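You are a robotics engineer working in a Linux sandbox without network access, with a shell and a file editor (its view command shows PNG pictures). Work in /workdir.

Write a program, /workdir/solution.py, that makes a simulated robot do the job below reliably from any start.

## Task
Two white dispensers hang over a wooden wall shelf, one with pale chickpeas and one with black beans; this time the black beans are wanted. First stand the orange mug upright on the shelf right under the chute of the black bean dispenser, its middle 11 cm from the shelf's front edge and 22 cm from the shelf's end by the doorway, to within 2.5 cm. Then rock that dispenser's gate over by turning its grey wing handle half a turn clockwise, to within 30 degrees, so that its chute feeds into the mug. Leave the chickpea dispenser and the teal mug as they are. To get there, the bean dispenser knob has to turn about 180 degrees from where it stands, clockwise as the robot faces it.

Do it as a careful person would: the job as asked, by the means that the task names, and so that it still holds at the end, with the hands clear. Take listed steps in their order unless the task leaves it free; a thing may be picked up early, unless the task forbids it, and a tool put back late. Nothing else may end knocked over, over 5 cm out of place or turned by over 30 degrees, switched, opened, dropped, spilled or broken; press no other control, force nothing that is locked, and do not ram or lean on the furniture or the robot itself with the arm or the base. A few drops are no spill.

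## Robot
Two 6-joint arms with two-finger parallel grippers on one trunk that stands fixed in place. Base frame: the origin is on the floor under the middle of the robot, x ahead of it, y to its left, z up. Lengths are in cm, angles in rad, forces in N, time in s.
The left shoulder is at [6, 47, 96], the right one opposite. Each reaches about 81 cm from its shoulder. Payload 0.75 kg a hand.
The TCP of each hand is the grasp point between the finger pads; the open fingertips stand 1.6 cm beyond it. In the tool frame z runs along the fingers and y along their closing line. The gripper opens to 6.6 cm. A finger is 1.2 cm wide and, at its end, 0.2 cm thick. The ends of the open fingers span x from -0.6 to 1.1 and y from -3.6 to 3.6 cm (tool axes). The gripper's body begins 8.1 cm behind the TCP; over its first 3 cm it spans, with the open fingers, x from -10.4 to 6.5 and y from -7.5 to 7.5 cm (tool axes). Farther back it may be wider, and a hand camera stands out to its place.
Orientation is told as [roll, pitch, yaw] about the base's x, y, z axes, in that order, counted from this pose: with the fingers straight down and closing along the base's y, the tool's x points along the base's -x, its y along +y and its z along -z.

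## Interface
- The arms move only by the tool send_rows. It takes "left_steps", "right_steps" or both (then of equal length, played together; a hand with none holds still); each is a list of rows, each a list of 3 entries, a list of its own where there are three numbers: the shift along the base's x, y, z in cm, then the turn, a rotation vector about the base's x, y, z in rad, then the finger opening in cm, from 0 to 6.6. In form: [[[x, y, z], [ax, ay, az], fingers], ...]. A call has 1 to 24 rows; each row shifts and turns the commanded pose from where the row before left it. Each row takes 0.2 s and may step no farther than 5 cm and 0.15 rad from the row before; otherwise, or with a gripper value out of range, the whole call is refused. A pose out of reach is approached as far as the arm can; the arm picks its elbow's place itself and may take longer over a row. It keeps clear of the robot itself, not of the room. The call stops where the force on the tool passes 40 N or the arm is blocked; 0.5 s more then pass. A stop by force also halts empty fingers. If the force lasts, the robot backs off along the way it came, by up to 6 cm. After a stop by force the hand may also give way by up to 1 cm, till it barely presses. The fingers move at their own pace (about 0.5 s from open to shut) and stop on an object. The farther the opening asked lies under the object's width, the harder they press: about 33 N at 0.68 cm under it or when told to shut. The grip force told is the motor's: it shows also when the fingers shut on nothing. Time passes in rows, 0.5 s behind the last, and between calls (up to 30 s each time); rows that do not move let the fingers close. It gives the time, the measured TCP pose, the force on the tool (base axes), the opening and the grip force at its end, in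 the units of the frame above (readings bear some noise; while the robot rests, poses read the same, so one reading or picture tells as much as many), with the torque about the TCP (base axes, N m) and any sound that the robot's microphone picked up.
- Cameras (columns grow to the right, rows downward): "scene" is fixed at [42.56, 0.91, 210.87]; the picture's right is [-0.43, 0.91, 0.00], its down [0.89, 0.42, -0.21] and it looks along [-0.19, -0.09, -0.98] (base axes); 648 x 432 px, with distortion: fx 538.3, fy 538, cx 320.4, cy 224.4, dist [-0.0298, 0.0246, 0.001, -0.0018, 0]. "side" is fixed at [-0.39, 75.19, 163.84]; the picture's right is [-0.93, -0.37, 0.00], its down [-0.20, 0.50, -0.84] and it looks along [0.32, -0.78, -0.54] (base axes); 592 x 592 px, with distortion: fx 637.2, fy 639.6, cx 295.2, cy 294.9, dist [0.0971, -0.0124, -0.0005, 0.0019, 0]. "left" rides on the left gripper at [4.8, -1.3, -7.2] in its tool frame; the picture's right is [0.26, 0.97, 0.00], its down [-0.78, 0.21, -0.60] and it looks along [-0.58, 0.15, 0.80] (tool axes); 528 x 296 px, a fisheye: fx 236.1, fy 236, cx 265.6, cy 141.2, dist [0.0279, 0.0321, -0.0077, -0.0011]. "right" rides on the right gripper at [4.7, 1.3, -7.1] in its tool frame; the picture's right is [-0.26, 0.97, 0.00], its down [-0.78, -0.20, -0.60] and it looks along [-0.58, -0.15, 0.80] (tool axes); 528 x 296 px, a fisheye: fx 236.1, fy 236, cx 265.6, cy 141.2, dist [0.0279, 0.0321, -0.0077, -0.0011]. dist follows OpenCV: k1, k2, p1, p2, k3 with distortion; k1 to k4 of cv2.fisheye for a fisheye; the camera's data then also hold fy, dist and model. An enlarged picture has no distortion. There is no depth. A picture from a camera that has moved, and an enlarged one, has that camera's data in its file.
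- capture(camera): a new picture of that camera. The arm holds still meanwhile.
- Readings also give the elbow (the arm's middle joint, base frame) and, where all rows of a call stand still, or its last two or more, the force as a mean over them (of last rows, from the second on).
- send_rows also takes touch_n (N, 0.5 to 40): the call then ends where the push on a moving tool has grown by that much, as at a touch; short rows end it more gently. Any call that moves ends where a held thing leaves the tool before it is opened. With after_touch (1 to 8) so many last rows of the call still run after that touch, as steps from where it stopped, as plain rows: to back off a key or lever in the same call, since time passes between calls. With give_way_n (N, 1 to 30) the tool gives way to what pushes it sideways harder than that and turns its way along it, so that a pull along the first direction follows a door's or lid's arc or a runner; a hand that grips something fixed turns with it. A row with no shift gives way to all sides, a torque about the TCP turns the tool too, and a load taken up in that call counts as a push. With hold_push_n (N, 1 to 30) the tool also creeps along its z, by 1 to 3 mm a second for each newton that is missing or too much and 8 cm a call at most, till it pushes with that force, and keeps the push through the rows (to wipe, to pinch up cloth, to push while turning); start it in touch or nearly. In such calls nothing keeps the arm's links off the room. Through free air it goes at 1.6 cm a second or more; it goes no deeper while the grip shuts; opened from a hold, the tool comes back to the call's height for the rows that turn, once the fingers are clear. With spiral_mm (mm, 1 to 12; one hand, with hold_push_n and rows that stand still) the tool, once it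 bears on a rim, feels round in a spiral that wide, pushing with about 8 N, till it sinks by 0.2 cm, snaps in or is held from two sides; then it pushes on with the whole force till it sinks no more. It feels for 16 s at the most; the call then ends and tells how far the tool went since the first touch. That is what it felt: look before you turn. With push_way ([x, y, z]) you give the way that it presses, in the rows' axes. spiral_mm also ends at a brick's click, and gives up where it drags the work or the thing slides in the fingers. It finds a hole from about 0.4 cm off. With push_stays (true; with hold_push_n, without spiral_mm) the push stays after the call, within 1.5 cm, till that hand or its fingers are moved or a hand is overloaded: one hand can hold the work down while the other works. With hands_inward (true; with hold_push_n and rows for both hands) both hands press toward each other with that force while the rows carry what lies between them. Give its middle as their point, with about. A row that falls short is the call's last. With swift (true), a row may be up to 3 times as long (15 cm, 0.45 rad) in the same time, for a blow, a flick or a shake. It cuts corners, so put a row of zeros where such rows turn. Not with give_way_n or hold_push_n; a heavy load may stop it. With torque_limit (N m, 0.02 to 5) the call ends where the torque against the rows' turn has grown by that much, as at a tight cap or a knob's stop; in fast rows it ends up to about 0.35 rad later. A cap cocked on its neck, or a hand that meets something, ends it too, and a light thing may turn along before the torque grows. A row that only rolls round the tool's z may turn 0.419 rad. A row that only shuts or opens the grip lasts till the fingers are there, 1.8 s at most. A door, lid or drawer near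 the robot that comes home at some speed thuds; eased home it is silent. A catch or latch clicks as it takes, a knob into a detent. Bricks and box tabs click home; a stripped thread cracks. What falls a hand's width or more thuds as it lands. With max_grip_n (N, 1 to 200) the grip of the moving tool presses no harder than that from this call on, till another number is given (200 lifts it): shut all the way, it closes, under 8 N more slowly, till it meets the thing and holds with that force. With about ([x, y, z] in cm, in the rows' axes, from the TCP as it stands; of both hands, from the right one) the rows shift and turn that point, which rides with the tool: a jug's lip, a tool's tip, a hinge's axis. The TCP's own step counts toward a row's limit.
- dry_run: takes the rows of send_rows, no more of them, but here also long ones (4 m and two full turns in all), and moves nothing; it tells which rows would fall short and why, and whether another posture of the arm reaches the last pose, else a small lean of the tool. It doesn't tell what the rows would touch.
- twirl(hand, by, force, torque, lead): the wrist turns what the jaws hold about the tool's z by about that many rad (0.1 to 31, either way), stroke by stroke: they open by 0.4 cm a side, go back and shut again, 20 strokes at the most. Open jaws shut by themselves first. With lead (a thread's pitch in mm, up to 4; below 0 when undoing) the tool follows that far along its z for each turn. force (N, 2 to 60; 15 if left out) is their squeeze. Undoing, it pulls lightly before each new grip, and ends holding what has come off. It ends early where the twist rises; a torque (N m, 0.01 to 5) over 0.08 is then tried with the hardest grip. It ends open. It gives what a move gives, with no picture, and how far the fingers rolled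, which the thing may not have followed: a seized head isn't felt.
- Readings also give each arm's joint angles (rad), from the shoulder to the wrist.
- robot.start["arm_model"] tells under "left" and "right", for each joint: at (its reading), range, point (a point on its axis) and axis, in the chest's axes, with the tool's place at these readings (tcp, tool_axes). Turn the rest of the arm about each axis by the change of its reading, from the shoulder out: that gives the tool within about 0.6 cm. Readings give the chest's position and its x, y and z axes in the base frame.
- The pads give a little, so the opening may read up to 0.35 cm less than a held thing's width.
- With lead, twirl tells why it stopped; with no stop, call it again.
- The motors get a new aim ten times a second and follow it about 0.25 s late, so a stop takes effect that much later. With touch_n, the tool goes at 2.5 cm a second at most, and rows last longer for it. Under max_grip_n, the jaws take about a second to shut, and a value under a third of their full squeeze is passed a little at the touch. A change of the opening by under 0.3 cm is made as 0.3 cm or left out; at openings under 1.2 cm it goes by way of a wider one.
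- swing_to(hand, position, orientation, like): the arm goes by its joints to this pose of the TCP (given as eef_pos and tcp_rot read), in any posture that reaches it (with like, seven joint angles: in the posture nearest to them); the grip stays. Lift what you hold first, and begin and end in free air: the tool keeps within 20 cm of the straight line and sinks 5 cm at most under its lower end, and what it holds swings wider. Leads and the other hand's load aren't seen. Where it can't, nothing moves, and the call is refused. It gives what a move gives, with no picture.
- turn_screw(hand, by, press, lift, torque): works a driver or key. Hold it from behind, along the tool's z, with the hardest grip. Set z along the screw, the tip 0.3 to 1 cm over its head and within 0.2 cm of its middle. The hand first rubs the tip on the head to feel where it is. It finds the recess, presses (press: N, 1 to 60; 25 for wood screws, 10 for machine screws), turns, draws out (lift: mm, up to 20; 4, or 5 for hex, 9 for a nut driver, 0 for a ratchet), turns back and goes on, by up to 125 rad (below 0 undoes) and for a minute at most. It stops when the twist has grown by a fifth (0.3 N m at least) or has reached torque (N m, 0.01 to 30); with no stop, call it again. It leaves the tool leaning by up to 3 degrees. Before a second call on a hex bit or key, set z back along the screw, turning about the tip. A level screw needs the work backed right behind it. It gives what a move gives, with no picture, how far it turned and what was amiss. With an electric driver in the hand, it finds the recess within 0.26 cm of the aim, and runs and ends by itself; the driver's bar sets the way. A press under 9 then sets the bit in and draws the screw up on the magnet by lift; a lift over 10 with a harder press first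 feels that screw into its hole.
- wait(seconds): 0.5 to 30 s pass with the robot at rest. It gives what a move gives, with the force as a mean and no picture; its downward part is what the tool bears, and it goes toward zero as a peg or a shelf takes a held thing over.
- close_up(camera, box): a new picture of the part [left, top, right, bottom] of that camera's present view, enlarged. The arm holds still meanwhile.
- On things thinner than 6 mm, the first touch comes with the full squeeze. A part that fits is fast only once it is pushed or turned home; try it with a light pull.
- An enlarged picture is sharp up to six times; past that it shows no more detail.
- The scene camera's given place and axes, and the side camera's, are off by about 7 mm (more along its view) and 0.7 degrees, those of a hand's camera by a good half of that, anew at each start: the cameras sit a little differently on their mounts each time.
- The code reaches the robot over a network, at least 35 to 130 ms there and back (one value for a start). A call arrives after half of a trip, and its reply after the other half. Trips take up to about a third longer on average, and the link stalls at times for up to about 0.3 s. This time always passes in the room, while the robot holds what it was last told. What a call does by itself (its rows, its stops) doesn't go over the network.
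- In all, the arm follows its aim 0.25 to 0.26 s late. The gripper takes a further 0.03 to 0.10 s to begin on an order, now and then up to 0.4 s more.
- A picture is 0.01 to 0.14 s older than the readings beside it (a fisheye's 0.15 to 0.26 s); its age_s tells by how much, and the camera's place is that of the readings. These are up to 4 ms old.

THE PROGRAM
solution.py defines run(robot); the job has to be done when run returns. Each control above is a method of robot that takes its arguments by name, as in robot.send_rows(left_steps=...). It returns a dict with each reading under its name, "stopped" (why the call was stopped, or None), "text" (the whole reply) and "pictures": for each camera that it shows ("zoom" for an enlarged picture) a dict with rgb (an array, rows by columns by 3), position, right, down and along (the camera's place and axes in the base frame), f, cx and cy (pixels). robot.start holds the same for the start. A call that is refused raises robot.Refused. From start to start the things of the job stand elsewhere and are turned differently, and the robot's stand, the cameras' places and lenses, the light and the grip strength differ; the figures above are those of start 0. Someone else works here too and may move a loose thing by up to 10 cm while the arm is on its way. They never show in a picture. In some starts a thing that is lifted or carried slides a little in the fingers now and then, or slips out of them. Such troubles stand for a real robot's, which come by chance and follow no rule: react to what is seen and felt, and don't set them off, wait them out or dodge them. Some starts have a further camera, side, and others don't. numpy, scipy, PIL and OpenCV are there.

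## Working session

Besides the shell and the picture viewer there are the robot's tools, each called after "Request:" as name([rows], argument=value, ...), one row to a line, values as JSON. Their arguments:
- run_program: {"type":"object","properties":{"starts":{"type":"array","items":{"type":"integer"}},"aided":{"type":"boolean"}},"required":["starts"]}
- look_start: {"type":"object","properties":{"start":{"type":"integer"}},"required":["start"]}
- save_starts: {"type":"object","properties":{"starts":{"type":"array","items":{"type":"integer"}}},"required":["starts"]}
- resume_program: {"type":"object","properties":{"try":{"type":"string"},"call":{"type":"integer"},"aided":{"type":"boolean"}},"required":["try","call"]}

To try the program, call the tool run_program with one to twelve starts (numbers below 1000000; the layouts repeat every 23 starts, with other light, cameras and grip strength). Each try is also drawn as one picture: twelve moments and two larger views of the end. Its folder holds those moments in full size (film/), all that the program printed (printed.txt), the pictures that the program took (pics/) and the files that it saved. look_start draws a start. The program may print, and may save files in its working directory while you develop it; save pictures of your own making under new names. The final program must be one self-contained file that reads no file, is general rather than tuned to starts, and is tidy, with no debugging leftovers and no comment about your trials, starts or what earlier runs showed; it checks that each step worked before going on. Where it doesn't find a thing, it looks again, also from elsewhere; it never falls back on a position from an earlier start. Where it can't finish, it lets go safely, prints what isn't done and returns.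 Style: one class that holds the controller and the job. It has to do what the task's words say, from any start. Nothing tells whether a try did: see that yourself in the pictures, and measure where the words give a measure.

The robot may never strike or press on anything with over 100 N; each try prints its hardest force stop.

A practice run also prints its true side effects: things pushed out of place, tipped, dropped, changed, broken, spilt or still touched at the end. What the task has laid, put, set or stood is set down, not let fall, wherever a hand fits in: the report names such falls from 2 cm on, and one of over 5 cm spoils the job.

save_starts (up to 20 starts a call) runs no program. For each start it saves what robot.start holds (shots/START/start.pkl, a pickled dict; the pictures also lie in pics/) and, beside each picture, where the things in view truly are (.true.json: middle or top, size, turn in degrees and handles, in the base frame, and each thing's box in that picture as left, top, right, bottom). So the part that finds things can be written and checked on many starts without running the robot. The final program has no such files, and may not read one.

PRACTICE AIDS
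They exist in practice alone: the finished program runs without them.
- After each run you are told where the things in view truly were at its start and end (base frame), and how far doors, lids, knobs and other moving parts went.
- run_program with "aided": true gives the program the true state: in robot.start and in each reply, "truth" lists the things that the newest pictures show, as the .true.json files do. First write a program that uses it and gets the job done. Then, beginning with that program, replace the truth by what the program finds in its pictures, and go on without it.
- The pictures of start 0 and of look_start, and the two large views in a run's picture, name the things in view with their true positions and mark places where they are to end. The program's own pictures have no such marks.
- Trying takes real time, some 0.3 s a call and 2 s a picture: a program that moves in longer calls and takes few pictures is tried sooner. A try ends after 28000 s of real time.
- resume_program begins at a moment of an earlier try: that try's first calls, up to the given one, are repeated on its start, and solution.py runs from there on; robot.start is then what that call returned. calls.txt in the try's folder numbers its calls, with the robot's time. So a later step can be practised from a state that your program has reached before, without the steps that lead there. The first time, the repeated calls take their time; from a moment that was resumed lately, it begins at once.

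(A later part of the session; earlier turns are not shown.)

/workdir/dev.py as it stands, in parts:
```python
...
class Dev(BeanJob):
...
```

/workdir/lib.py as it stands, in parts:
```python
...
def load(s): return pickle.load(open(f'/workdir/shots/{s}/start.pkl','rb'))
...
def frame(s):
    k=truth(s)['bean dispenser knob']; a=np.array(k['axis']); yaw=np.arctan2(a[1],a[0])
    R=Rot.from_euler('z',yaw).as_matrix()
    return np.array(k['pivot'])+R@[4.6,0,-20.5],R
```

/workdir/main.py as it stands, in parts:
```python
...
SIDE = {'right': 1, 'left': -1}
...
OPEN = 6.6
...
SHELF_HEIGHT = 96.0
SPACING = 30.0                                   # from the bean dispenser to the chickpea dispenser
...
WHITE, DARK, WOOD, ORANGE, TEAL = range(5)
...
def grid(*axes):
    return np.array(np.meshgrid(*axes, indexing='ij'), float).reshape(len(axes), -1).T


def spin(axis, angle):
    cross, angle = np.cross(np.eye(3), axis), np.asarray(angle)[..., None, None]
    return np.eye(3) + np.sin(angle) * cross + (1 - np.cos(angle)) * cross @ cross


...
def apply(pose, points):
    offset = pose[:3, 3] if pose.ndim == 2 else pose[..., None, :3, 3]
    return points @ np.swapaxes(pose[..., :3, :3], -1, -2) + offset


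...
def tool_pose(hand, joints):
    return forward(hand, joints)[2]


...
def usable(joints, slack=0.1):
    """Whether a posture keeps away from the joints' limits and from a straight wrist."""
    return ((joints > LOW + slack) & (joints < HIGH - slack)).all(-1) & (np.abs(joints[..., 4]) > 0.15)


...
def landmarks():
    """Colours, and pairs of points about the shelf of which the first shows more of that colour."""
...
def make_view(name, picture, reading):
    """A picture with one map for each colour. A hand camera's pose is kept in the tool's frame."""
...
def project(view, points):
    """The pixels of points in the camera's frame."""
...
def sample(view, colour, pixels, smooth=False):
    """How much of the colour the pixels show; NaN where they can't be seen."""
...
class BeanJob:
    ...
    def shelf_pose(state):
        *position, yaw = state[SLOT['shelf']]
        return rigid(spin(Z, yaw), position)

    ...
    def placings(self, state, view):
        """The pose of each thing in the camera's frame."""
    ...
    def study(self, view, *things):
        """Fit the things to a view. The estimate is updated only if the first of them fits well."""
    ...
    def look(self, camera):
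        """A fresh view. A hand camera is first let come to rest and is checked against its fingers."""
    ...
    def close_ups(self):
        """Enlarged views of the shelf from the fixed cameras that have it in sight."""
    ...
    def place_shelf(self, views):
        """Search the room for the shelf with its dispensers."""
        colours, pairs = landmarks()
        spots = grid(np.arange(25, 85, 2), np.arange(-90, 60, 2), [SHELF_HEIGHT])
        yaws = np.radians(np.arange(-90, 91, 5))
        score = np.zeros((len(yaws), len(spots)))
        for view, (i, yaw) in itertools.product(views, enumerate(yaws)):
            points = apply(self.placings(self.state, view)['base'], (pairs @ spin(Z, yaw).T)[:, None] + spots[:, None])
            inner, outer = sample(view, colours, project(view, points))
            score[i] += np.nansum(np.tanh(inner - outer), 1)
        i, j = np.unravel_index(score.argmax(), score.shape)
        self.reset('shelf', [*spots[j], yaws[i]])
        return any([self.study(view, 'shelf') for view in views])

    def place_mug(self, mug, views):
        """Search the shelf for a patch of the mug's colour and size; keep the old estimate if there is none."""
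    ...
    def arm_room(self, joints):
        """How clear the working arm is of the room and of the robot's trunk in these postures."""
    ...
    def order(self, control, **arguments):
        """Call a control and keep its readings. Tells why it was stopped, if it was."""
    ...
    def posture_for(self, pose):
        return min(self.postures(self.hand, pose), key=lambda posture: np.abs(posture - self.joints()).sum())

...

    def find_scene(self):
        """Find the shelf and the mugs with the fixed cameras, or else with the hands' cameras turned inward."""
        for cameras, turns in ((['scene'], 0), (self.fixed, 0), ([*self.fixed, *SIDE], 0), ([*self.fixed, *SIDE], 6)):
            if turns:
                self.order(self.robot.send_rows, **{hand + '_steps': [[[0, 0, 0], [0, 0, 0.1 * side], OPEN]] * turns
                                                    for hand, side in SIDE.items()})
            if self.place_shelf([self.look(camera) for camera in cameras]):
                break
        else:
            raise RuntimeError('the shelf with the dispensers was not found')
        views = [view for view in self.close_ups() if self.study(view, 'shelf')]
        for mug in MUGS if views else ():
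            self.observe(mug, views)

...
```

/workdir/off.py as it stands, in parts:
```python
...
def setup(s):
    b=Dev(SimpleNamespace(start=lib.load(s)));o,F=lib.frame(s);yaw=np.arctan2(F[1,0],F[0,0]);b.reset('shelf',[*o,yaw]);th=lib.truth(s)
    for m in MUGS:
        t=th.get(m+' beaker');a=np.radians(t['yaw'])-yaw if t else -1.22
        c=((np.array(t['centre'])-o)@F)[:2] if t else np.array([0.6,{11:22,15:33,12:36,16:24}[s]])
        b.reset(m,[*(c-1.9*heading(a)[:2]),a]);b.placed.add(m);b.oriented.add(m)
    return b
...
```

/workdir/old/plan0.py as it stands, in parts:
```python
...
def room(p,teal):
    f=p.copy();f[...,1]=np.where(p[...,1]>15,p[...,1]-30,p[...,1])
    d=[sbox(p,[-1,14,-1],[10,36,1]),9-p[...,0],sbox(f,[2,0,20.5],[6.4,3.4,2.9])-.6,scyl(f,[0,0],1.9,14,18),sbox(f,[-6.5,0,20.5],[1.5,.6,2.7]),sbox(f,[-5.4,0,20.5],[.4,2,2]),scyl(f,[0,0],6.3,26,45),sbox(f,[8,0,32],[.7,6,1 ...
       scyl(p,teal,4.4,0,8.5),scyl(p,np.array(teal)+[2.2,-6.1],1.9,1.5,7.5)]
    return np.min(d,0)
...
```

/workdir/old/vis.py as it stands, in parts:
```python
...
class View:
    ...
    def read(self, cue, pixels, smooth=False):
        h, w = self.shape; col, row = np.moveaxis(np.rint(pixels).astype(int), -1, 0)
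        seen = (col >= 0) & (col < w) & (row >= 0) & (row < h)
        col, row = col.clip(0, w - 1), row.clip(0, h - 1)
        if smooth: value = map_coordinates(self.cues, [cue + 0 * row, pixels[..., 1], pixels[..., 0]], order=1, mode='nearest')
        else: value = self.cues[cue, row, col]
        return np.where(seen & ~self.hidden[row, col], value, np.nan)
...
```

```bash
cd /workdir && cat lib.py; cat > t17.py <<'EOF'
exec(open('/workdir/off.py').read())
def one(s):
    st=lib.load(s)
    try: o,F=lib.frame(s)
    except KeyError: o,F=lib.frame(s%23)
    yaw=np.arctan2(F[1,0],F[0,0]);out=[s]
    colours,pairs=landmarks();b=Dev(SimpleNamespace(start=st))
    spots = grid(np.arange(25, 85, 2), np.arange(-90, 60, 2), [SHELF_HEIGHT]);yaws = np.radians(np.arange(-90, 91, 5));S={}
    for cam in ('scene','side','left','right'):
        v=make_view(cam,st['pictures'][cam],st) if cam not in SIDE else b.lens[cam]
        score = np.zeros((len(yaws), len(spots)))
        for i,y in enumerate(yaws):
            inner,outer=sample(v,colours,project(v,apply(b.placings(b.state,v)['base'],(pairs@spin(Z,y).T)[:,None]+spots[:,None])));score[i]=np.nansum(np.tanh(inner-outer),1)
        S[cam]=score
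    near=norm(spots-o,axis=1)<6
    for cams in (('scene',),('side',),('scene','side'),('scene','left','right')):
        score=sum(S[c] for c in cams);out+=[score[:,near].max(),score[:,near].max()-score[:,~near].max()]
    return out+[*o,np.degrees(yaw)]
if __name__=='__main__':
    S=sorted(int(x) for x in os.listdir('shots'))
    with Pool(2) as p: R=np.array(p.map(one,S,1))
    print(np.percentile(R[:,1:],[0,5,50,95,100],axis=0))
    for c in (2,4,6,8): print(c);print(R[np.argsort(R[:,c])[:5]])
EOF
time python t17.py
```

```text
import numpy as np, cv2, pickle, json, glob
from scipy.spatial.transform import Rotation as Rot
def proj(p,P):
    P=np.asarray(P,float); R=np.array([p['right'],p['down'],p['along']],float)
    q=(P-np.array(p['position']))@R.T
    fy=p.get('fy',p['f']); d=p.get('dist'); m=p.get('model')
    if m=='fisheye':
        r=np.hypot(q[...,0],q[...,1]); t=np.arctan2(r,q[...,2]); t2=t*t
        k=t*(1+d[0]*t2+d[1]*t2**2+d[2]*t2**3+d[3]*t2**4)/np.maximum(r,1e-9)
        x,y=q[...,0]*k,q[...,1]*k
    else:
        x,y=q[...,0]/q[...,2],q[...,1]/q[...,2]
        if d is not None:
            r2=x*x+y*y;k=1+d[0]*r2+d[1]*r2*r2+d[4]*r2**3
            x,y=x*k+2*d[2]*x*y+d[3]*(r2+2*x*x),y*k+d[2]*(r2+2*y*y)+2*d[3]*x*y
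    return np.stack([p['f']*x+p['cx'],fy*y+p['cy']],-1)
def load(s): return pickle.load(open(f'/workdir/shots/{s}/start.pkl','rb'))
def truth(s):
    th={}
    for f in glob.glob(f'/workdir/shots/{s}/pics/*.true.json'):
        for t in json.load(open(f))['things']: th.setdefault(t['name'],t)
    return th
def frame(s):
    k=truth(s)['bean dispenser knob']; a=np.array(k['axis']); yaw=np.arctan2(a[1],a[0])
    R=Rot.from_euler('z',yaw).as_matrix()
    return np.array(k['pivot'])+R@[4.6,0,-20.5],R
[[ 20.03  -7.96  26.23  -9.04  52.24  11.51  22.37  -5.63  49.   -59.35  96.   -45.  ]
 [ 38.16   6.55  31.3    0.91  67.17  16.08  39.47   7.15  49.   -17.22  96.   -45.  ]
 [ 46.1   14.27  44.07   6.83  84.95  31.57  48.3   14.96  54.   -10.    96.     0.  ]
 [ 52.02  20.39  53.99  16.81 102.59  42.95  54.95  21.28  59.35   5.    96.     0.  ]
 [ 54.29  21.79  55.26  17.44 107.06  54.26  58.4   23.26  59.35   5.    96.     0.  ]]
2
[[134.    20.03  -7.96  37.42   6.15  52.24  12.05  22.37  -5.63  54.   -10.    96.     0.  ]
 [ 21.    39.07   4.57  33.43   4.59  67.27  11.51  37.96   2.27  54.   -10.    96.     0.  ]
 [ 12.    39.06   6.18  55.06   3.94  93.27  11.86  45.51   5.03  59.35 -59.35  96.   -45.  ]
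 [  6.    34.61   6.25  49.27   6.42  81.86  27.36  39.5   10.08  54.     0.    96.     0.  ]
 [136.    42.61   6.56  43.43  15.16  83.38  28.74  41.99   4.52  54.   -10.    96.     0.  ]]
4
[[123.    46.61  13.75  26.53  -9.04  61.04  13.    47.71  14.39  49.   -15.    96.     0.  ]
 [106.    46.79  16.25  44.05  -2.84  86.48  22.22  50.72  16.91  49.    -5.    96.     0.  ]
 [  1.    49.07  17.27  31.38  -1.37  75.46  23.77  51.31  18.09  54.   -10.    96.     0.  ]
 [ 23.    43.87  15.41  26.23  -1.08  58.    19.08  43.87  15.17  49.   -15.    96.     0.  ]
 [139.    46.29  13.93  31.33   1.01  73.63  26.16  48.2   11.33  54.   -10.    96.     0.  ]]
6
[[ 21.    39.07   4.57  33.43   4.59  67.27  11.51  37.96   2.27  54.   -10.    96.     0.  ]
 [ 12.    39.06   6.18  55.06   3.94  93.27  11.86  45.51   5.03  59.35 -59.35  96.   -45.  ]
 [134.    20.03  -7.96  37.42   6.15  52.24  12.05  22.37  -5.63  54.   -10.    96.     0.  ]
 [123.    46.61  13.75  26.53  -9.04  61.04  13.    47.71  14.39  49.   -15.    96.     0.  ]
 [ 31.    36.77   7.46  38.12   4.28  70.74  16.25  36.77   7.26  49.   -15.    96.     0.  ]]
8
[[134.    20.03  -7.96  37.42   6.15  52.24  12.05  22.37  -5.63  54.   -10.    96.     0.  ]
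 [ 21.    39.07   4.57  33.43   4.59  67.27  11.51  37.96   2.27  54.   -10.    96.     0.  ]
 [136.    42.61   6.56  43.43  15.16  83.38  28.74  41.99   4.52  54.   -10.    96.     0.  ]
 [ 12.    39.06   6.18  55.06   3.94  93.27  11.86  45.51   5.03  59.35 -59.35  96.   -45.  ]
 [ 31.    36.77   7.46  38.12   4.28  70.74  16.25  36.77   7.26  49.   -15.    96.     0.  ]]
real	1m22.214s
user	2m29.321s
sys	0m11.638s
```

```bash
cd /workdir && python - <<'EOF'
import re
s=open('main.py').read()
old=s[s.index('    def find_scene(self):'):s.index("        views = [view for view in self.close_ups() if self.study(view, 'shelf')]")]
new='''    def find_scene(self):
        """Find the shelf and the mugs with the fixed cameras; if they don't suffice, raise the hands' cameras too."""
        for up, inward in ((0, 0), (0.08, 0.08), (0.03, 0.05), (0, -0.1)):
            if inward:
                self.order(self.robot.send_rows, **{hand + '_steps': [[[0, 0, 0], [0, -up, 0], OPEN]] * 7
                                                    + [[[0, 0, 0], [0, 0, inward * side], OPEN]] * 7
                                                    for hand, side in SIDE.items()})
            if self.place_shelf([self.look(camera) for camera in [*self.fixed, *(SIDE if inward else ())]]):
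                break
        else:
            raise RuntimeError('the shelf with the dispensers was not found')
'''
print(old)
EOF
python - <<'EOF'
import cv2,numpy as np
ims=[cv2.imread(f'/workdir/shots/134/pics/{f}') for f in sorted(__import__('os').listdir('/workdir/shots/134/pics')) if f.endswith('.png')]
c=np.zeros((600,1250+530,3),np.uint8);x=0
import os
print(sorted(os.listdir('/workdir/shots/134/pics')))
h=0
for i in ims: print(i.shape)
big=[i for i in ims if i.shape[0]>300];sm=[i for i in ims if i.shape[0]<=300]
for i in big: c[:min(600,i.shape[0]),x:x+i.shape[1]]=i[:600];x+=i.shape[1]
for i in sm: c[h:h+i.shape[0],1250:1250+i.shape[1]]=i;h+=300
cv2.imwrite('/workdir/v/s134.jpg',c)
EOF
```

```text
    def find_scene(self):
        """Find the shelf and the mugs with the fixed cameras, or else with the hands' cameras turned inward."""
        for cameras, turns in ((['scene'], 0), (self.fixed, 0), ([*self.fixed, *SIDE], 0), ([*self.fixed, *SIDE], 6)):
            if turns:
                self.order(self.robot.send_rows, **{hand + '_steps': [[[0, 0, 0], [0, 0, 0.1 * side], OPEN]] * turns
                                                    for hand, side in SIDE.items()})
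            if self.place_shelf([self.look(camera) for camera in cameras]):
                break
        else:
            raise RuntimeError('the shelf with the dispensers was not found')

['000_left.json', '000_left.png', '000_left.true.json', '000_right.json', '000_right.png', '000_right.true.json', '000_scene.json', '000_scene.png', '000_scene.true.json', '000_side.json', '000_side.png', '000_side.true.json']
(296, 528, 3)
(296, 528, 3)
(432, 648, 3)
(592, 592, 3)
```

View /workdir/v/s134.jpg

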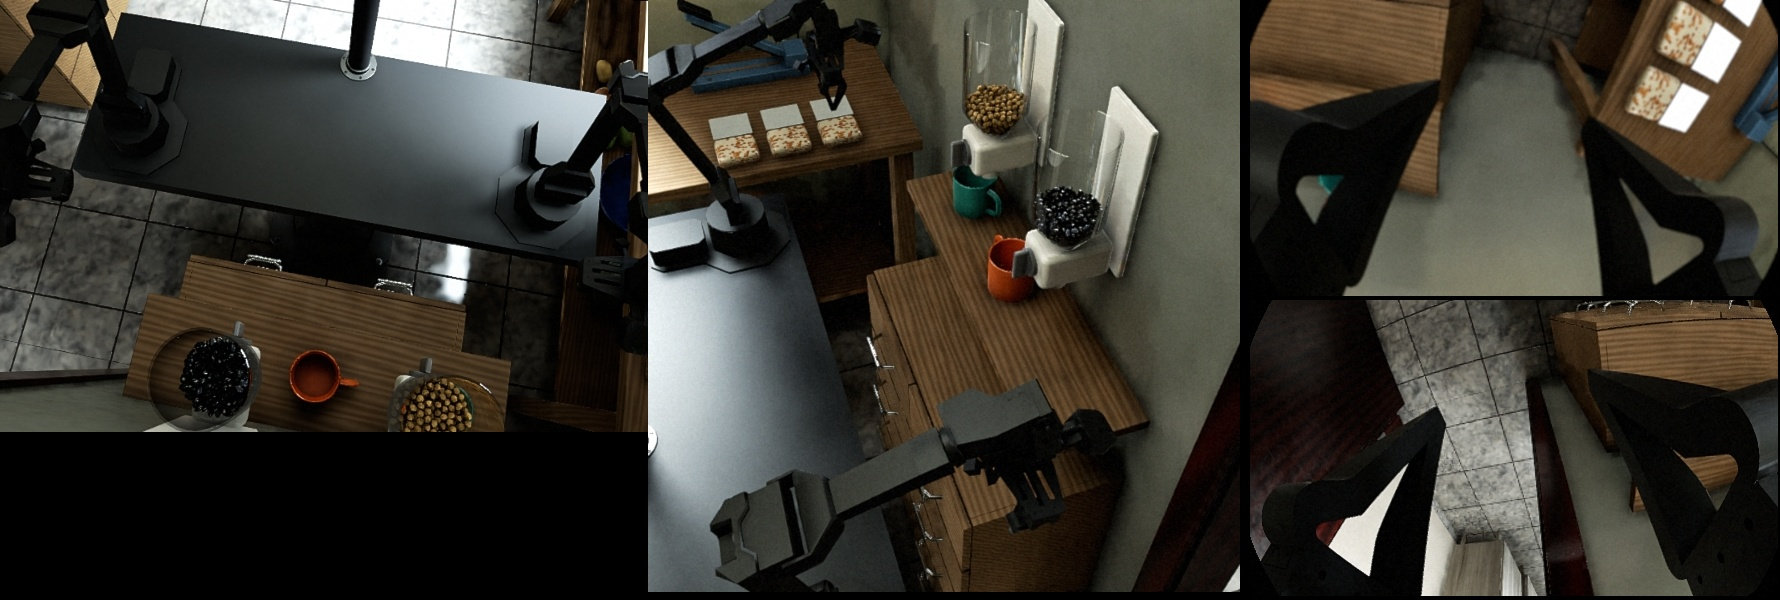

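```bash
cd /workdir && cat > t18.py <<'EOF'
exec(open('/workdir/off.py').read())
colours,pairs=landmarks()
B=[setup(s) for s in range(23)]
for up in (0,.4,.7,1.0,1.3):
    row=[]
    for inward in (0,.4,.7,1.0):
        sh=[];room=[];us=[]
        for b in B:
            t=0
            for hand,side in SIDE.items():
                b.hand=hand;P=tool_pose(hand,b.home[hand]);P[:3,:3]=spin(Z,inward*side)@spin(Y,-up)@P[:3,:3]
                q=b.posture_for(inv(b.shelf_pose(b.state))@P);us.append(usable(q,0));room.append(b.arm_room(q))
                v=b.lens[hand];t+=np.isfinite(sample(v,WHITE,project(v,apply(inv(inv(b.shelf_pose(b.state))@P@v.pose),pairs)))).all(0).mean()
            sh.append(t)
        row.append(f'{min(sh):.2f}/{np.median(sh):.2f} r{min(room):.0f} u{np.mean(us):.1f}')
    print(up,row)
EOF
python t18.py
```

```text
0 ['0.00/0.05 r3 u1.0', '0.09/0.18 r1 u1.0', '0.18/0.32 r1 u1.0', '0.04/0.39 r1 u1.0']
0.4 ['0.04/0.07 r7 u1.0', '0.16/0.18 r7 u1.0', '0.29/0.48 r7 u1.0', '0.64/1.11 r7 u1.0']
0.7 ['0.05/0.14 r9 u1.0', '0.32/0.39 r10 u1.0', '0.43/0.84 r11 u1.0', '0.80/1.43 r11 u1.0']
1.0 ['0.00/0.00 r9 u1.0', '0.34/0.52 r10 u1.0', '0.55/1.05 r11 u1.0', '0.82/1.91 r11 u1.0']
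1.3 ['0.00/0.00 r9 u1.0', '0.14/0.32 r9 u1.0', '0.25/0.54 r10 u1.0', '0.82/1.11 r10 u1.0']
```

```bash
cd /workdir && python - <<'EOF'
s=open('main.py').read()
old=s[s.index('    def find_scene(self):'):s.index("        views = [view for view in self.close_ups() if self.study(view, 'shelf')]")]
new='''    def find_scene(self):
        """Find the shelf and the mugs with the fixed cameras; if need be, turn the hands' cameras up and inward too."""
        for up, inward in ((0, 0), (0.14, 0.14), (0, -0.06)):
            if inward:
                self.order(self.robot.send_rows, **{
                    hand + '_steps': 7 * [[[0, 0, 0], [0, -up, 0], OPEN]] + 7 * [[[0, 0, 0], [0, 0, inward * side], OPEN]]
                    for hand, side in SIDE.items()})
            if self.place_shelf([self.look(camera) for camera in [*self.fixed, *(SIDE if inward else ())]]):
                break
        else:
            raise RuntimeError('the shelf with the dispensers was not found')
'''
s=s.replace(old,new)
old="""        return any([self.study(view, 'shelf') for view in views])

    def place_mug"""
new="""        return any([self.study(view, 'shelf') for view in views]) and self.beans_in_place(views)

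    def beans_in_place(self, views):
        \"\"\"Whether the dispenser taken for the beans' holds something darker than the other one does.\"\"\"
        fillings, contrasts = grid([-2, 0, 2], [-2, 0, 2], [27, 28]) + np.multiply.outer([[0], [SPACING]], Y), []
        for view in views:
            beans, chickpeas = sample(view, DARK, project(view, apply(self.placings(self.state, view)['shelf'], fillings)))
            contrasts.extend(np.tanh(beans - chickpeas))
        return np.nansum(contrasts) > max(0.3 * np.isfinite(contrasts).sum(), 3)

    def place_mug"""
assert old in s
s=s.replace(old,new)
open('main.py','w').write(s)
EOF
cat > t19.py <<'EOF'
exec(open('/workdir/off.py').read())
def con(self,views):
    fillings, contrasts = grid([-2, 0, 2], [-2, 0, 2], [27, 28]) + np.multiply.outer([[0], [SPACING]], Y), []
    for view in views:
        beans, chickpeas = sample(view, DARK, project(view, apply(self.placings(self.state, view)['shelf'], fillings)))
        contrasts.extend(np.tanh(beans - chickpeas))
    return np.nansum(contrasts)/max(np.isfinite(contrasts).sum(),10)
def one(s):
    st=lib.load(s)
    try: o,F=lib.frame(s)
    except KeyError: o,F=lib.frame(s%23)
    b=Dev(SimpleNamespace(start=st));V=[make_view(c,st['pictures'][c],st) for c in ('scene','side')]
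    ok=b.place_shelf(V);e=norm(b.state[:3]-o);out=[s,ok,e,con(b,V),con(b,V[:1]),con(b,V[1:])]
    for dy in (30,-30):
        b.state[:3]=o+F@[0,dy,0];out+=[con(b,V),con(b,V[:1])]
    return out
if __name__=='__main__':
    S=sorted(int(x) for x in os.listdir('shots'))
    with Pool(2) as p: R=np.array(p.map(one,S,1))
    print(np.percentile(R[:,1:],[0,5,50,95,100],axis=0))
    for c in (3,4): print(R[np.argsort(R[:,c])[:4]])
    for c in (8,9): print(R[np.argsort(-R[:,c])[:4]])
EOF
time python t19.py
```

```text
[[ 1.    0.09  0.55  0.21  0.4  -0.3  -0.35 -1.   -1.  ]
 [ 1.    0.14  0.62  0.46  0.56  0.   -0.16 -1.   -1.  ]
 [ 1.    0.56  0.84  0.83  0.88  0.54  0.   -0.52 -0.27]
 [ 1.    1.26  0.97  0.99  0.99  0.87  0.87  0.17  0.42]
 [ 1.    1.84  0.99  0.99  1.    0.94  0.95  0.42  0.48]]
[[ 24.     1.     0.49   0.55   0.4    0.69   0.16   0.94  -0.45  -0.54]
 [127.     1.     1.07   0.56   0.21   0.9    0.66   0.66  -0.67  -0.97]
 [  5.     1.     0.25   0.56   0.49   0.63   0.     0.    -0.89  -0.81]
 [125.     1.     0.17   0.62   0.72   0.52   0.91   0.93  -0.83  -0.79]]
[[127.     1.     1.07   0.56   0.21   0.9    0.66   0.66  -0.67  -0.97]
 [ 24.     1.     0.49   0.55   0.4    0.69   0.16   0.94  -0.45  -0.54]
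 [  6.     1.     0.87   0.65   0.42   0.89   0.     0.    -0.02   0.35]
 [ 22.     1.     1.07   0.7    0.42   0.97   0.     0.    -0.35   0.  ]]
[[136.     1.     0.35   0.87   0.9    0.83   0.69   0.     0.42   0.42]
 [126.     1.     0.53   0.92   0.98   0.87   0.87   0.87   0.3    0.48]
 [103.     1.     1.17   0.87   0.75   1.     0.     0.     0.25  -0.14]
 [123.     1.     0.82   0.67   0.77   0.57   0.6    0.     0.2    0.33]]
[[  4.     1.     0.77   0.93   0.99   0.88   0.71   0.    -0.26   0.48]
 [126.     1.     0.53   0.92   0.98   0.87   0.87   0.87   0.3    0.48]
 [ 33.     1.     1.26   0.91   0.94   0.88   0.     0.     0.15   0.47]
 [ 21.     1.     0.37   0.71   0.64   0.78   0.84   0.93  -0.28   0.44]]
real	0m52.651s
user	1m42.485s
sys	0m1.477s
```

```bash
cd /workdir && cat > t19.py <<'EOF'
exec(open('/workdir/off.py').read())
def con(self,views):
    fillings, contrasts = grid([-2, 0, 2], [-2, 0, 2], [27, 28]) + np.multiply.outer([[0], [SPACING]], Y), []
    for view in views:
        pixels = project(view, apply(self.placings(self.state, view)['shelf'], fillings))
        beans, chickpeas = sample(view, np.array([[WHITE],[WOOD]]), pixels[:, None])
        contrasts.append(np.tanh(chickpeas - beans))
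    c=np.hstack(contrasts)
    return (np.nansum(c,1)/np.maximum(np.isfinite(c).sum(1),10)).min()
def one(s):
    st=lib.load(s)
    try: o,F=lib.frame(s)
    except KeyError: o,F=lib.frame(s%23)
    b=Dev(SimpleNamespace(start=st));V=[make_view(c,st['pictures'][c],st) for c in ('scene','side')]
    ok=b.place_shelf(V);e=norm(b.state[:3]-o);out=[s,ok,e,con(b,V),con(b,V[:1]),con(b,V[1:])]
    for dy in (30,-30):
        b.state[:3]=o+F@[0,dy,0];out+=[con(b,V),con(b,V[:1])]
    return out
if __name__=='__main__':
    S=sorted(int(x) for x in os.listdir('shots'))
    with Pool(2) as p: R=np.array(p.map(one,S,1))
    print(np.percentile(R[:,1:],[0,5,50,95,100],axis=0))
    for c in (3,4): print(R[np.argsort(R[:,c])[:4]])
    for c in (6,8): print(R[np.argsort(-R[:,c])[:4]])
EOF
time python t19.py
```

```text
[[ 1.    0.09  0.55  0.21  0.4  -1.   -1.   -1.   -1.  ]
 [ 1.    0.14  0.62  0.42  0.56 -1.   -0.99 -1.   -1.  ]
 [ 1.    0.56  0.82  0.76  0.88 -0.98  0.   -0.65 -0.41]
 [ 1.    1.26  0.94  0.96  0.99  0.    0.    0.    0.11]
 [ 1.    1.84  0.97  0.99  1.    0.    0.    0.42  0.42]]
[[ 24.     1.     0.49   0.55   0.4    0.69  -0.97  -0.97  -0.45  -0.54]
 [127.     1.     1.07   0.56   0.21   0.9   -0.88  -0.88  -0.67  -0.97]
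 [  5.     1.     0.25   0.56   0.41   0.63   0.     0.    -0.89  -0.81]
 [125.     1.     0.17   0.62   0.72   0.52  -0.98  -0.97  -0.83  -0.79]]
[[127.     1.     1.07   0.56   0.21   0.9   -0.88  -0.88  -0.67  -0.97]
 [ 24.     1.     0.49   0.55   0.4    0.69  -0.97  -0.97  -0.45  -0.54]
 [  5.     1.     0.25   0.56   0.41   0.63   0.     0.    -0.89  -0.81]
 [  6.     1.     0.87   0.65   0.42   0.89   0.     0.    -0.54  -0.46]]
[[ 0.    1.    1.17  0.95  0.91  0.96  0.    0.   -0.91 -1.  ]
 [ 5.    1.    0.25  0.56  0.41  0.63  0.    0.   -0.89 -0.81]
 [ 6.    1.    0.87  0.65  0.42  0.89  0.    0.   -0.54 -0.46]
 [14.    1.    0.46  0.82  0.77  0.76  0.    0.   -0.68 -0.47]]
[[136.     1.     0.35   0.87   0.89   0.83  -0.99   0.     0.42   0.42]
 [123.     1.     0.82   0.67   0.69   0.57  -0.98   0.     0.06   0.13]
 [100.     1.     0.24   0.79   0.58   0.9   -1.     0.     0.     0.  ]
 [ 30.     1.     0.51   0.82   0.94   0.7   -0.6   -0.6    0.     0.  ]]
real	0m51.874s
user	1m40.869s
sys	0m1.371s
```

```bash
cd /workdir && python - <<'EOF'
s=open('main.py').read()
old=s[s.index('    def beans_in_place'):s.index("    def place_mug")]
new='''    def beans_in_place(self, views):
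        """Whether the other dispenser holds something paler and yellower than the one taken for the beans'."""
        fillings, contrasts = grid([-2, 0, 2], [-2, 0, 2], [27, 28]) + np.multiply.outer([[0], [SPACING]], Y), []
        for view in views:
            pixels = project(view, apply(self.placings(self.state, view)['shelf'], fillings))
            beans, chickpeas = sample(view, np.array([[WHITE], [WOOD]]), pixels[:, None])
            contrasts.extend(np.tanh(chickpeas - beans).T)
        return np.nansum(contrasts, 0).min() > 0.15 * max(np.isfinite(contrasts).all(1).sum(), 10)

'''
s=s.replace(old,new)
open('main.py','w').write(s)
EOF
cat > e9.py <<'EOF'

_init=Dev.__init__
def _noside(s,robot):
    _init(s,robot);s.fixed=['scene']
Dev.__init__=_noside
EOF
cat main.py dev.py e9.py > solution.py; awk 'length>120{print FILENAME": "FNR": "length}' main.py
```

```text
main.py: 527: 123
main.py: 535: 121
main.py: 653: 123
main.py: 657: 124
main.py: 658: 125
main.py: 708: 123
main.py: 720: 121
main.py: 728: 122
main.py: 828: 126
main.py: 927: 124
main.py: 966: 122
main.py: 1010: 121
```

Request:
run_program(starts=[134,127,126,103])

```text
start 134: the program ran to its end; ended at 226 s after 145 calls; force stops 0; side effects: none; picture: runs/025_start134/film.png
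truly, at the start (base frame, cm): orange beaker middle [52.5, 5.1, 100.3], turned 90.0 degrees; dispenser shelf top [52.4, 4.0, 96.0], turned 90.0 degrees; bean dispenser knob middle [48.2, -10.0, 116.5], turned to 0.0 degrees (shut 0.0, open 360.0); chickpea dispenser knob middle [48.2, 20.0, 116.5], turned to 0.0 degrees (shut 0.0, open 360.0); teal beaker middle [54.6, 25.5, 100.3], turned -70.0 degrees; open bag of peanuts middle [36.0, 80.6, 85.7], turned 0.0 degrees; open bag of peanuts middle [23.0, 80.6, 85.7], turned 0.0 degrees
truly, at the end (base frame, cm): orange beaker middle [53.6, -8.9, 100.3], turned 107.0 degrees; dispenser shelf top [52.4, 4.0, 96.0], turned 90.0 degrees; bean dispenser knob middle [48.2, -10.0, 116.5], turned to 179.7 degrees (shut 0.0, open 360.0); chickpea dispenser knob middle [48.2, 20.0, 116.5], turned to 0.0 degrees (shut 0.0, open 360.0); teal beaker middle [54.6, 25.5, 100.3], turned -70.0 degrees; open bag of peanuts middle [36.0, 80.6, 85.7], turned 0.0 degrees; open bag of peanuts middle [23.0, 80.6, 85.7], turned 0.0 degrees
truly, parts that move: bean dispenser knob turns from 0 (shut) to 360 (open) degrees: 0 at the start, 0 to 179.7 on the way, 179.7 at the end; chickpea dispenser knob turns from 0 (shut) to 360 (open) degrees: 0 at the start, 0 to 0 on the way, 0 at the end; top left odds drawer slides from 0 (shut) to 188 (open) mm: 0 at the start, 0 to 0 on the way, 0 at the end; top right odds drawer slides from 0 (shut) to 188 (open) mm: 0 at the start, 0 to 0 on the way, 0 at the end
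  released w 2.6 room 4.3 F 17
Looking again: the mug is not where it was.
took [-2.72  4.23 91.79] 1.2 L0 h-60/70f -27>-12@1,-1 w 0.87 room 2.3 F 16
  released w 0.87 room 2.4 F 28
wing right [  0.15  -0.77 107.18] w 0.99 [-7.49  0.14 20.54]
  turned 179 w 0.99 F 14
end [  0.13  -0.72 107.46] teal [  0.21  37.29 288.05] 226s cpu 29

start 127: the program ran to its end; ended at 228 s after 136 calls; force stops 0; side effects: none; picture: runs/025_start127/film.png
truly, at the start (base frame, cm): orange beaker middle [68.6, -54.7, 100.3], turned 45.0 degrees; dispenser shelf top [68.2, -48.4, 96.0], turned 45.0 degrees; bean dispenser knob middle [55.3, -55.3, 116.5], turned to 0.0 degrees (shut 0.0, open 360.0)
truly, at the end (base frame, cm): orange beaker middle [59.9, -59.0, 100.3], turned 75.0 degrees; dispenser shelf top [68.2, -48.4, 96.0], turned 45.0 degrees; bean dispenser knob middle [55.3, -55.3, 116.5], turned to 178.0 degrees (shut 0.0, open 360.0)
truly, parts that move: bean dispenser knob turns from 0 (shut) to 360 (open) degrees: 0 at the start, -0.4 to 178 on the way, 178 at the end; chickpea dispenser knob turns from 0 (shut) to 360 (open) degrees: 0 at the start, 0 to 0 on the way, 0 at the end; top left odds drawer slides from 0 (shut) to 188 (open) mm: 0 at the start, 0 to 0 on the way, 0 at the end; top right odds drawer slides from 0 (shut) to 188 (open) mm: 0 at the start, 0 to 0 on the way, 0 at the end
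took [ 3.09  7.94 87.81] 2.9 R0 h-90/62n -0>30@-6,0 w 0.96 room 2.8 F 28
  released w 0.96 room 3.4 F 33
took [ -6.18  -0.05 122.58] 1.1 R0 h-30/55f -30>-30@1,-1 w 0.96 room 3.7 F 26
  released w 0.96 room 3.4 F 28
wing right [  0.91  -1.   119.1 ] w 0.99 [-7.41 -0.13 20.57]
  turned 178 w 0.99 F 15
end [  0.93  -0.98 119.29] teal [ -0.04  33.19 289.55] 228s cpu 20

start 126: the program ran to its end; ended at 179 s after 93 calls; force stops 0; side effects: none; picture: runs/025_start126/film.png
truly, at the start (base frame, cm): orange beaker middle [57.2, -1.2, 100.3], turned 45.0 degrees; dispenser shelf top [68.2, 1.1, 96.0], turned 45.0 degrees; bean dispenser knob middle [55.3, -5.8, 116.5], turned to 0.0 degrees (shut 0.0, open 360.0)
truly, at the end (base frame, cm): orange beaker middle [59.7, -9.2, 100.3], turned 74.0 degrees; dispenser shelf top [68.2, 1.1, 96.0], turned 45.0 degrees; bean dispenser knob middle [55.3, -5.8, 116.5], turned to 178.6 degrees (shut 0.0, open 360.0)
truly, parts that move: bean dispenser knob turns from 0 (shut) to 360 (open) degrees: 0 at the start, 0 to 178.6 on the way, 178.6 at the end; chickpea dispenser knob turns from 0 (shut) to 360 (open) degrees: 0 at the start, 0 to 0 on the way, 0 at the end; top left odds drawer slides from 0 (shut) to 188 (open) mm: 0 at the start, 0 to 0 on the way, 0 at the end; top right odds drawer slides from 0 (shut) to 188 (open) mm: 0 at the start, 0 to 0 on the way, 0 at the end
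took [-7.6   2.8  89.99] 2.0 L0 h-60/70f -32>-2@1,-1 w 0.84 room 3.7 F 30
  released w 0.84 room 3.7 F 37
wing left [  0.56  -0.89 118.44] w 1.1 [-7.39  0.16 20.52]
  turned 179 w 1.06 F 15
end [  0.64  -0.93 118.5 ] teal [  0.15  25.61 288.71] 179s cpu 14

start 103: the program ran to its end; ended at 205 s after 169 calls; force stops 2, the hardest at 40 N; side effects: none; picture: runs/025_start103/film.png
truly, at the start (base frame, cm): orange beaker middle [57.2, -1.2, 100.3], turned 45.0 degrees; dispenser shelf top [68.2, 1.1, 96.0], turned 45.0 degrees; bean dispenser knob middle [55.3, -5.8, 116.5], turned to 0.0 degrees (shut 0.0, open 360.0)
truly, at the end (base frame, cm): orange beaker middle [57.2, -1.2, 100.3], turned 45.0 degrees; dispenser shelf top [68.2, 1.1, 96.0], turned 45.0 degrees; bean dispenser knob middle [55.3, -5.8, 116.5], turned to 0.0 degrees (shut 0.0, open 360.0); chickpea dispenser knob middle [76.5, 15.4, 116.5], turned to 0.0 degrees (shut 0.0, open 360.0); teal beaker middle [76.6, 6.4, 100.3], turned -115.0 degrees
truly, parts that move: bean dispenser knob turns from 0 (shut) to 360 (open) degrees: 0 at the start, 0 to 0 on the way, 0 at the end; chickpea dispenser knob turns from 0 (shut) to 360 (open) degrees: 0 at the start, 0 to 0 on the way, 0 at the end
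Looking again: the arm has no free way.
Looking again: the arm has no free way.
Looking again: the arm has no free way.
Looking again: the orange mug and its handle were not seen.
Looking again: the orange mug and its handle were not seen.
Looking again: the arm has no free way.
REFUSED it found no way there; nothing moved [ 1.18  0.53  0.55 -1.15  1.44 -2.22] [ 1.44  0.83  0.    0.53 -1.68  1.8  -1.86]
Looking again: the arm has no free way.
Looking again: the arm has no free way.
Looking again: the arm has no free way.
Looking again: the arm has no free way.
STOP stopped (right hand): the force on the tool passed its limit at 40 N (the readings are from after the stop); the commanded pose is now the measured one
Looking again: stopped (right hand): the force on the tool passed its limit at 40 N (the readings are from after the stop); the commanded pose is now the measured one.
STOP stopped (right hand): the force on the tool passed its limit at 40 N (the readings are from after the stop); the commanded pose is now the measured one
Looking again: stopped (right hand): the force on the tool passed its limit at 40 N (the readings are from after the stop); the commanded pose is now the measured one.
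Looking again: the arm has no free way.
REFUSED it found no way there; nothing moved [ 1.26  0.53  1.15 -1.66  1.49 -1.53] [ 1.3   0.82  0.    0.52 -1.63  1.73 -1.86]
Looking again: the orange mug and its handle were not seen.
Stopped: the arm has no free way.
Not done: the orange mug is not known to stand under the bean chute.
Not done: the wing handle has turned 0 of 180 degrees.
end [-7.54  2.63  2.01]?? teal [  0.29  25.75 288.91] 204s cpu 67
```

```bash
cd /workdir && grep -v '    move' runs/025_start103/log.txt | cut -c1-170 | head -120; ls runs/025_start103; head -12 runs/025_start134/log.txt
```

```text
0s   #0 study scene shelf 284/325 ok [58.88 -8.11 96.05 -0.78]
0s   #1 study scene shelf 467/509 ok [58.92 -8.32 96.02 -0.78]
0s  follow orange False [0. 0. 0.]??
0s   #2 study scene orange 67/75 ok [-7.46  2.59 -1.55]??
0s    evidence orange 0.00 max 0.17 at 94
0s  observe orange False [-7.46  2.59 -1.55]?
0s  follow teal False [0. 0. 0.]??
0s   #3 study scene teal 59/69 ok [ 0.18 25.57 -4.02]??
0s    evidence teal -0.10 max 0.53 at 290
0s   #4 study scene teal 115/123 ok [  0.16  25.63 289.86]
0s  observe teal True [  0.16  25.63 289.86]
0s survey right
0s survey right
0s survey right
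0s survey right
19s   #5 study right shelf 159/198 ok [58.89 -8.86 95.95 -0.78]
19s   #6 study right teal shelf 98/107 ok [  0.25  25.62 289.44]
19s    evidence teal 0.38 max 0.38 at 289
19s  follow teal True [  0.25  25.62 289.44]
19s  observe teal True [  0.25  25.62 289.44]
19s  follow orange False [-7.46  2.59 -1.57]??
19s   #7 study right orange 64/74 ok [-7.59  2.59  1.54]??
19s    evidence orange -0.06 max -0.00 at 62
19s  observe orange False [-7.59  2.59  1.54]?
19s  follow orange False [-7.59  2.59  1.54]?
19s   #8 study scene orange 73/76 ok [-7.47  2.6  -1.69]?
19s   #9 study right orange 59/74 ok [-7.5   2.6  -2.19]?
19s    evidence orange -0.09 max 0.14 at 94
19s  observe orange False [-7.5   2.6  -2.19]?
22s   #10 study right shelf 236/265 ok [58.78 -9.08 95.92 -0.78]
22s   #11 study right teal shelf 57/57 ok [  0.2   25.73 289.55]
22s    evidence teal 0.37 max 0.37 at 290
22s  follow teal True [  0.2   25.73 289.55]
22s  observe teal True [  0.2   25.73 289.55]
22s  follow orange False [-7.5   2.6  -2.22]?
22s   #12 study right orange 75/96 ok [-7.58  2.63 -3.62]?
22s    evidence orange -0.03 max 0.01 at 92
22s  observe orange False [-7.58  2.63 -3.62]?
22s  follow orange False [-7.58  2.63 -3.62]?
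22s   #13 study scene orange 70/76 ok [-7.48  2.59 -1.47]?
22s   #14 study right orange 76/96 ok [-7.51  2.6   0.16]?
22s    evidence orange -0.02 max 0.18 at 90
22s  observe orange False [-7.51  2.6   0.16]?
27s   #15 study right shelf 139/201 ok [58.88 -9.04 95.9  -0.78]
27s   #16 study right teal shelf 93/97 ok [  0.21  25.74 289.15]
27s    evidence teal 0.27 max 0.27 at 289
27s  follow teal True [  0.21  25.74 289.15]
27s  observe teal True [  0.21  25.74 289.15]
27s  follow orange False [-7.51  2.6   0.17]?
27s   #17 study right orange 80/102 ok [-7.5   2.66  2.05]?
27s    evidence orange -0.13 max 0.00 at 56
27s  observe orange False [-7.5   2.66  2.05]?
27s  follow orange False [-7.5   2.66  2.05]?
27s   #18 study scene orange 70/76 ok [-7.49  2.59 -0.91]?
27s   #19 study right orange 79/102 ok [-7.5   2.62 -7.63]?
27s    evidence orange -0.17 max 0.15 at 94
27s  observe orange False [-7.5   2.62 -7.63]?
32s   #20 study right shelf 169/232 ok [58.94 -9.   95.87 -0.78]
32s   #21 study right teal shelf 50/52 ok [  0.31  25.76 289.91]
32s    evidence teal -0.00 max 0.00 at 38
32s  follow teal True [  0.31  25.76 289.91]
32s  observe teal True [  0.31  25.76 289.91]
32s  follow orange False [-7.5   2.62 -7.76]?
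32s   #22 study right orange 61/79 ok [-7.39  2.71  0.26]?
32s    evidence orange -0.14 max -0.00 at 54
32s  observe orange False [-7.39  2.71  0.26]?
32s  follow orange False [-7.39  2.71  0.26]?
32s   #23 study scene orange 70/76 ok [-7.5   2.59 -1.47]?
32s   #24 study right orange 64/79 ok [-7.48  2.62  1.39]?
32s    evidence orange -0.13 max 0.15 at 91
32s  observe orange False [-7.48  2.62  1.39]?
36s   #25 study right shelf 142/203 ok [58.99 -8.93 95.85 -0.78]
36s   #26 study right teal shelf 78/88 ok [  0.32  25.66 289.3 ]
36s    evidence teal 0.28 max 0.28 at 289
36s  follow teal True [  0.32  25.66 289.3 ]
36s  observe teal True [  0.32  25.66 289.3 ]
36s  follow orange False [-7.48  2.62  1.46]?
36s   #27 study right orange 55/65 ok [-7.26  2.68 -1.92]?
36s    evidence orange -0.13 max 0.00 at 46
36s  observe orange False [-7.26  2.68 -1.92]?
36s  follow orange False [-7.26  2.68 -1.92]?
36s   #28 study scene orange 70/76 ok [-7.49  2.59 -1.69]?
36s   #29 study right orange 59/66 ok [-7.44  2.6   2.16]?
36s    evidence orange -0.12 max 0.15 at 92
36s  observe orange False [-7.44  2.6   2.16]?
36s survey right
40s   #30 study right shelf 158/198 ok [58.98 -8.98 95.84 -0.78]
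40s   #31 study right teal shelf 122/127 ok [  0.25  25.74 289.07]
40s    evidence teal 0.48 max 0.48 at 289
40s  follow teal True [  0.25  25.74 289.07]
40s  observe teal True [  0.25  25.74 289.07]
40s  follow orange False [-7.44  2.6   2.12]??
40s   #32 study right orange 58/84 ok [-7.57  2.62  2.7 ]??
40s    evidence orange -0.04 max 0.01 at 93
40s  observe orange False [-7.57  2.62  2.7 ]?
40s  follow orange False [-7.57  2.62  2.7 ]?
40s   #33 study scene orange 73/76 ok [-7.49  2.6  -1.42]?
40s   #34 study right orange 58/84 ok [-7.51  2.6  -3.86]?
40s    evidence orange -0.05 max 0.19 at 92
40s  observe orange False [-7.51  2.6  -3.86]?
44s   #35 study right shelf 160/214 ok [59.01 -8.96 95.83 -0.78]
44s   #36 study right teal shelf 99/101 ok [  0.26  25.81 289.13]
44s    evidence teal 0.35 max 0.35 at 289
44s  follow teal True [  0.26  25.81 289.13]
44s  observe teal True [  0.26  25.81 289.13]
44s  follow orange False [-7.51  2.6  -3.89]?
44s   #37 study right orange 81/101 ok [-7.52  2.67  7.01]?
44s    evidence orange -0.06 max 0.00 at 43
44s  observe orange False [-7.52  2.67  7.01]?
44s  follow orange False [-7.52  2.67  7.01]?
44s   #38 study scene orange 73/76 ok [-7.49  2.6  -1.27]?
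44s   #39 study right orange 78/101 ok [-7.51  2.63 -2.58]?
44s    evidence orange -0.12 max 0.16 at 93
44s  observe orange False [-7.51  2.63 -2.58]?
49s   #40 study right shelf 235/266 ok [58.94 -9.05 95.82 -0.78]
49s   #41 study right teal shelf 38/38 ok [  0.29  25.76 289.  ]
49s    evidence teal 0.15 max 0.15 at 289
49s  follow teal True [  0.29  25.76 289.  ]
49s  observe teal True [  0.29  25.76 289.  ]
49s  follow orange False [-7.51  2.63 -2.58]?
calls.txt
dbg0.jpg
dbg1.jpg
dbg10.jpg
dbg11.jpg
dbg12.jpg
dbg2.jpg
dbg3.jpg
dbg4.jpg
dbg5.jpg
dbg6.jpg
dbg7.jpg
dbg8.jpg
dbg9.jpg
film
film.png
log.txt
moves.pkl
pics
printed.txt
solution.py
0s   #0 study scene shelf 81/356 FAIL [ 25.   -30.    96.    -1.22]
6s   #1 study scene shelf 151/154 ok [ 53.6  -10.61  96.1   -0.  ]
6s   #2 study right shelf 239/296 ok [ 52.97 -10.42  95.98  -0.01]
6s   #3 study left shelf 257/310 ok [ 53.09 -10.49  95.94  -0.02]
6s   #4 study scene shelf 277/287 ok [ 53.1  -10.43  95.93  -0.02]
6s  follow orange False [0. 0. 0.]??
6s   #5 study scene orange 72/74 ok [-1.22 13.15  0.06]??
6s    evidence orange -0.19 max 0.15 at 90
6s  observe orange False [-1.22 13.15  0.06]?
6s  follow teal False [0. 0. 0.]??
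6s  observe teal False [0. 0. 0.]??
6s survey right
```

View /workdir/runs/025_start103/dbg0.jpg

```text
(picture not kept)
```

```bash
cd /workdir && grep -n -B6 -A3 -E 'STOP|REFUSED' runs/025_start103/log.txt | cut -c1-170 | grep -v -E 'follow|evidence' ; grep -n -E 'survey' runs/025_start103/log.txt | tr '\n' ';'; tail -30 runs/025_start103/calls.txt | cut -c1-260
```

```text
283-97s  observe orange False [-7.4   2.63 -2.47]?
285-97s   #100 study scene orange 73/75 ok [-7.52  2.59 -1.62]?
286-97s   #101 study right orange 58/74 ok [-7.49  2.6  -1.49]?
288-97s  observe orange False [-7.49  2.6  -1.49]?
289:97s REFUSED it found no way there; nothing moved [ 1.18  0.53  0.55 -1.15  1.44 -2.22] [ 1.44  0.83  0.    0.53 -1.68  1.8  -1.86]
290-108s    rows end q [ 1.44  0.82  0.55 -1.68  1.8  -1.85]
291-109s   #102 study right shelf 188/215 ok [58.96 -9.08 95.77 -0.77]
292-109s   #103 study right teal shelf 93/95 ok [  0.3   25.7  288.95]
--
431-153s   #153 study scene orange 131/134 ok [-7.54  2.62 90.53]
432-153s   #154 study right orange 93/137 ok [-7.57  2.61 90.1 ]
433-153s  observe orange True [-7.57  2.61 90.1 ]
434-153s plan [-7.57  2.61 90.1 ] 2.5 L0 h-60/70f -30>-15@1,-1 2s
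435-153s survey left
436-153s survey right
437:159s STOP stopped (right hand): the force on the tool passed its limit at 40 N (the readings are from after the stop); the commanded pose is now the measured one
438-159s survey right
439:160s STOP stopped (right hand): the force on the tool passed its limit at 40 N (the readings are from after the stop); the commanded pose is now the measured one
440-160s survey right
441-163s   #155 study right shelf 154/211 ok [58.89 -9.12 95.76 -0.77]
442-163s   #156 study right teal shelf 73/79 ok [  0.37  25.83 289.34]
--
510-184s  observe orange False [-7.56  2.7   2.96]?
512-184s   #180 study scene orange 72/76 ok [-7.55  2.6  -1.3 ]?
513-184s   #181 study right orange 81/97 ok [-7.55  2.63 -2.28]?
515-184s  observe orange False [-7.55  2.63 -2.28]?
516:184s REFUSED it found no way there; nothing moved [ 1.26  0.53  1.15 -1.66  1.49 -1.53] [ 1.3   0.82  0.    0.52 -1.63  1.73 -1.86]
517-194s    rows end q [ 1.3   0.83  0.51 -1.64  1.72 -1.86]
518-195s   #182 study right shelf 240/266 ok [58.87 -9.14 95.77 -0.77]
519-195s   #183 study right teal shelf 23/23 ok [  0.25  25.73 288.9 ]
12:0s survey right;13:0s survey right;14:0s survey right;15:0s survey right;86:36s survey right;157:57s survey right;231:75s survey left;232:75s survey right;308:109s survey left;309:109s survey right;355:125s survey left;356:125s survey right;402:141s survey left;403:141s survey right;435:153s survey left;436:153s survey right;438:159s survey right;440:160s survey right;486:172s survey left;487:172s survey right;138 166.9 s capture
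139 167.8 s close_up
140 169.5 s swing_to
141 170.8 s swing_to
142 171.9 s wait
143 172.0 s capture
144 172.9 s close_up
145 178.0 s swing_to
146 179.2 s swing_to
147 180.3 s wait
148 180.7 s capture
149 181.6 s close_up
150 183.4 s swing_to
151 184.5 s wait
152 184.6 s capture
153 185.6 s close_up
154 191.5 s send_rows
155 194.3 s send_rows
156 195.4 s wait
157 195.6 s capture
158 196.5 s close_up
159 198.2 s swing_to
160 199.3 s wait
161 199.4 s capture
162 200.2 s close_up
163 201.9 s swing_to
164 203.3 s swing_to
165 204.4 s wait
166 204.5 s capture
167 205.4 s close_up
```

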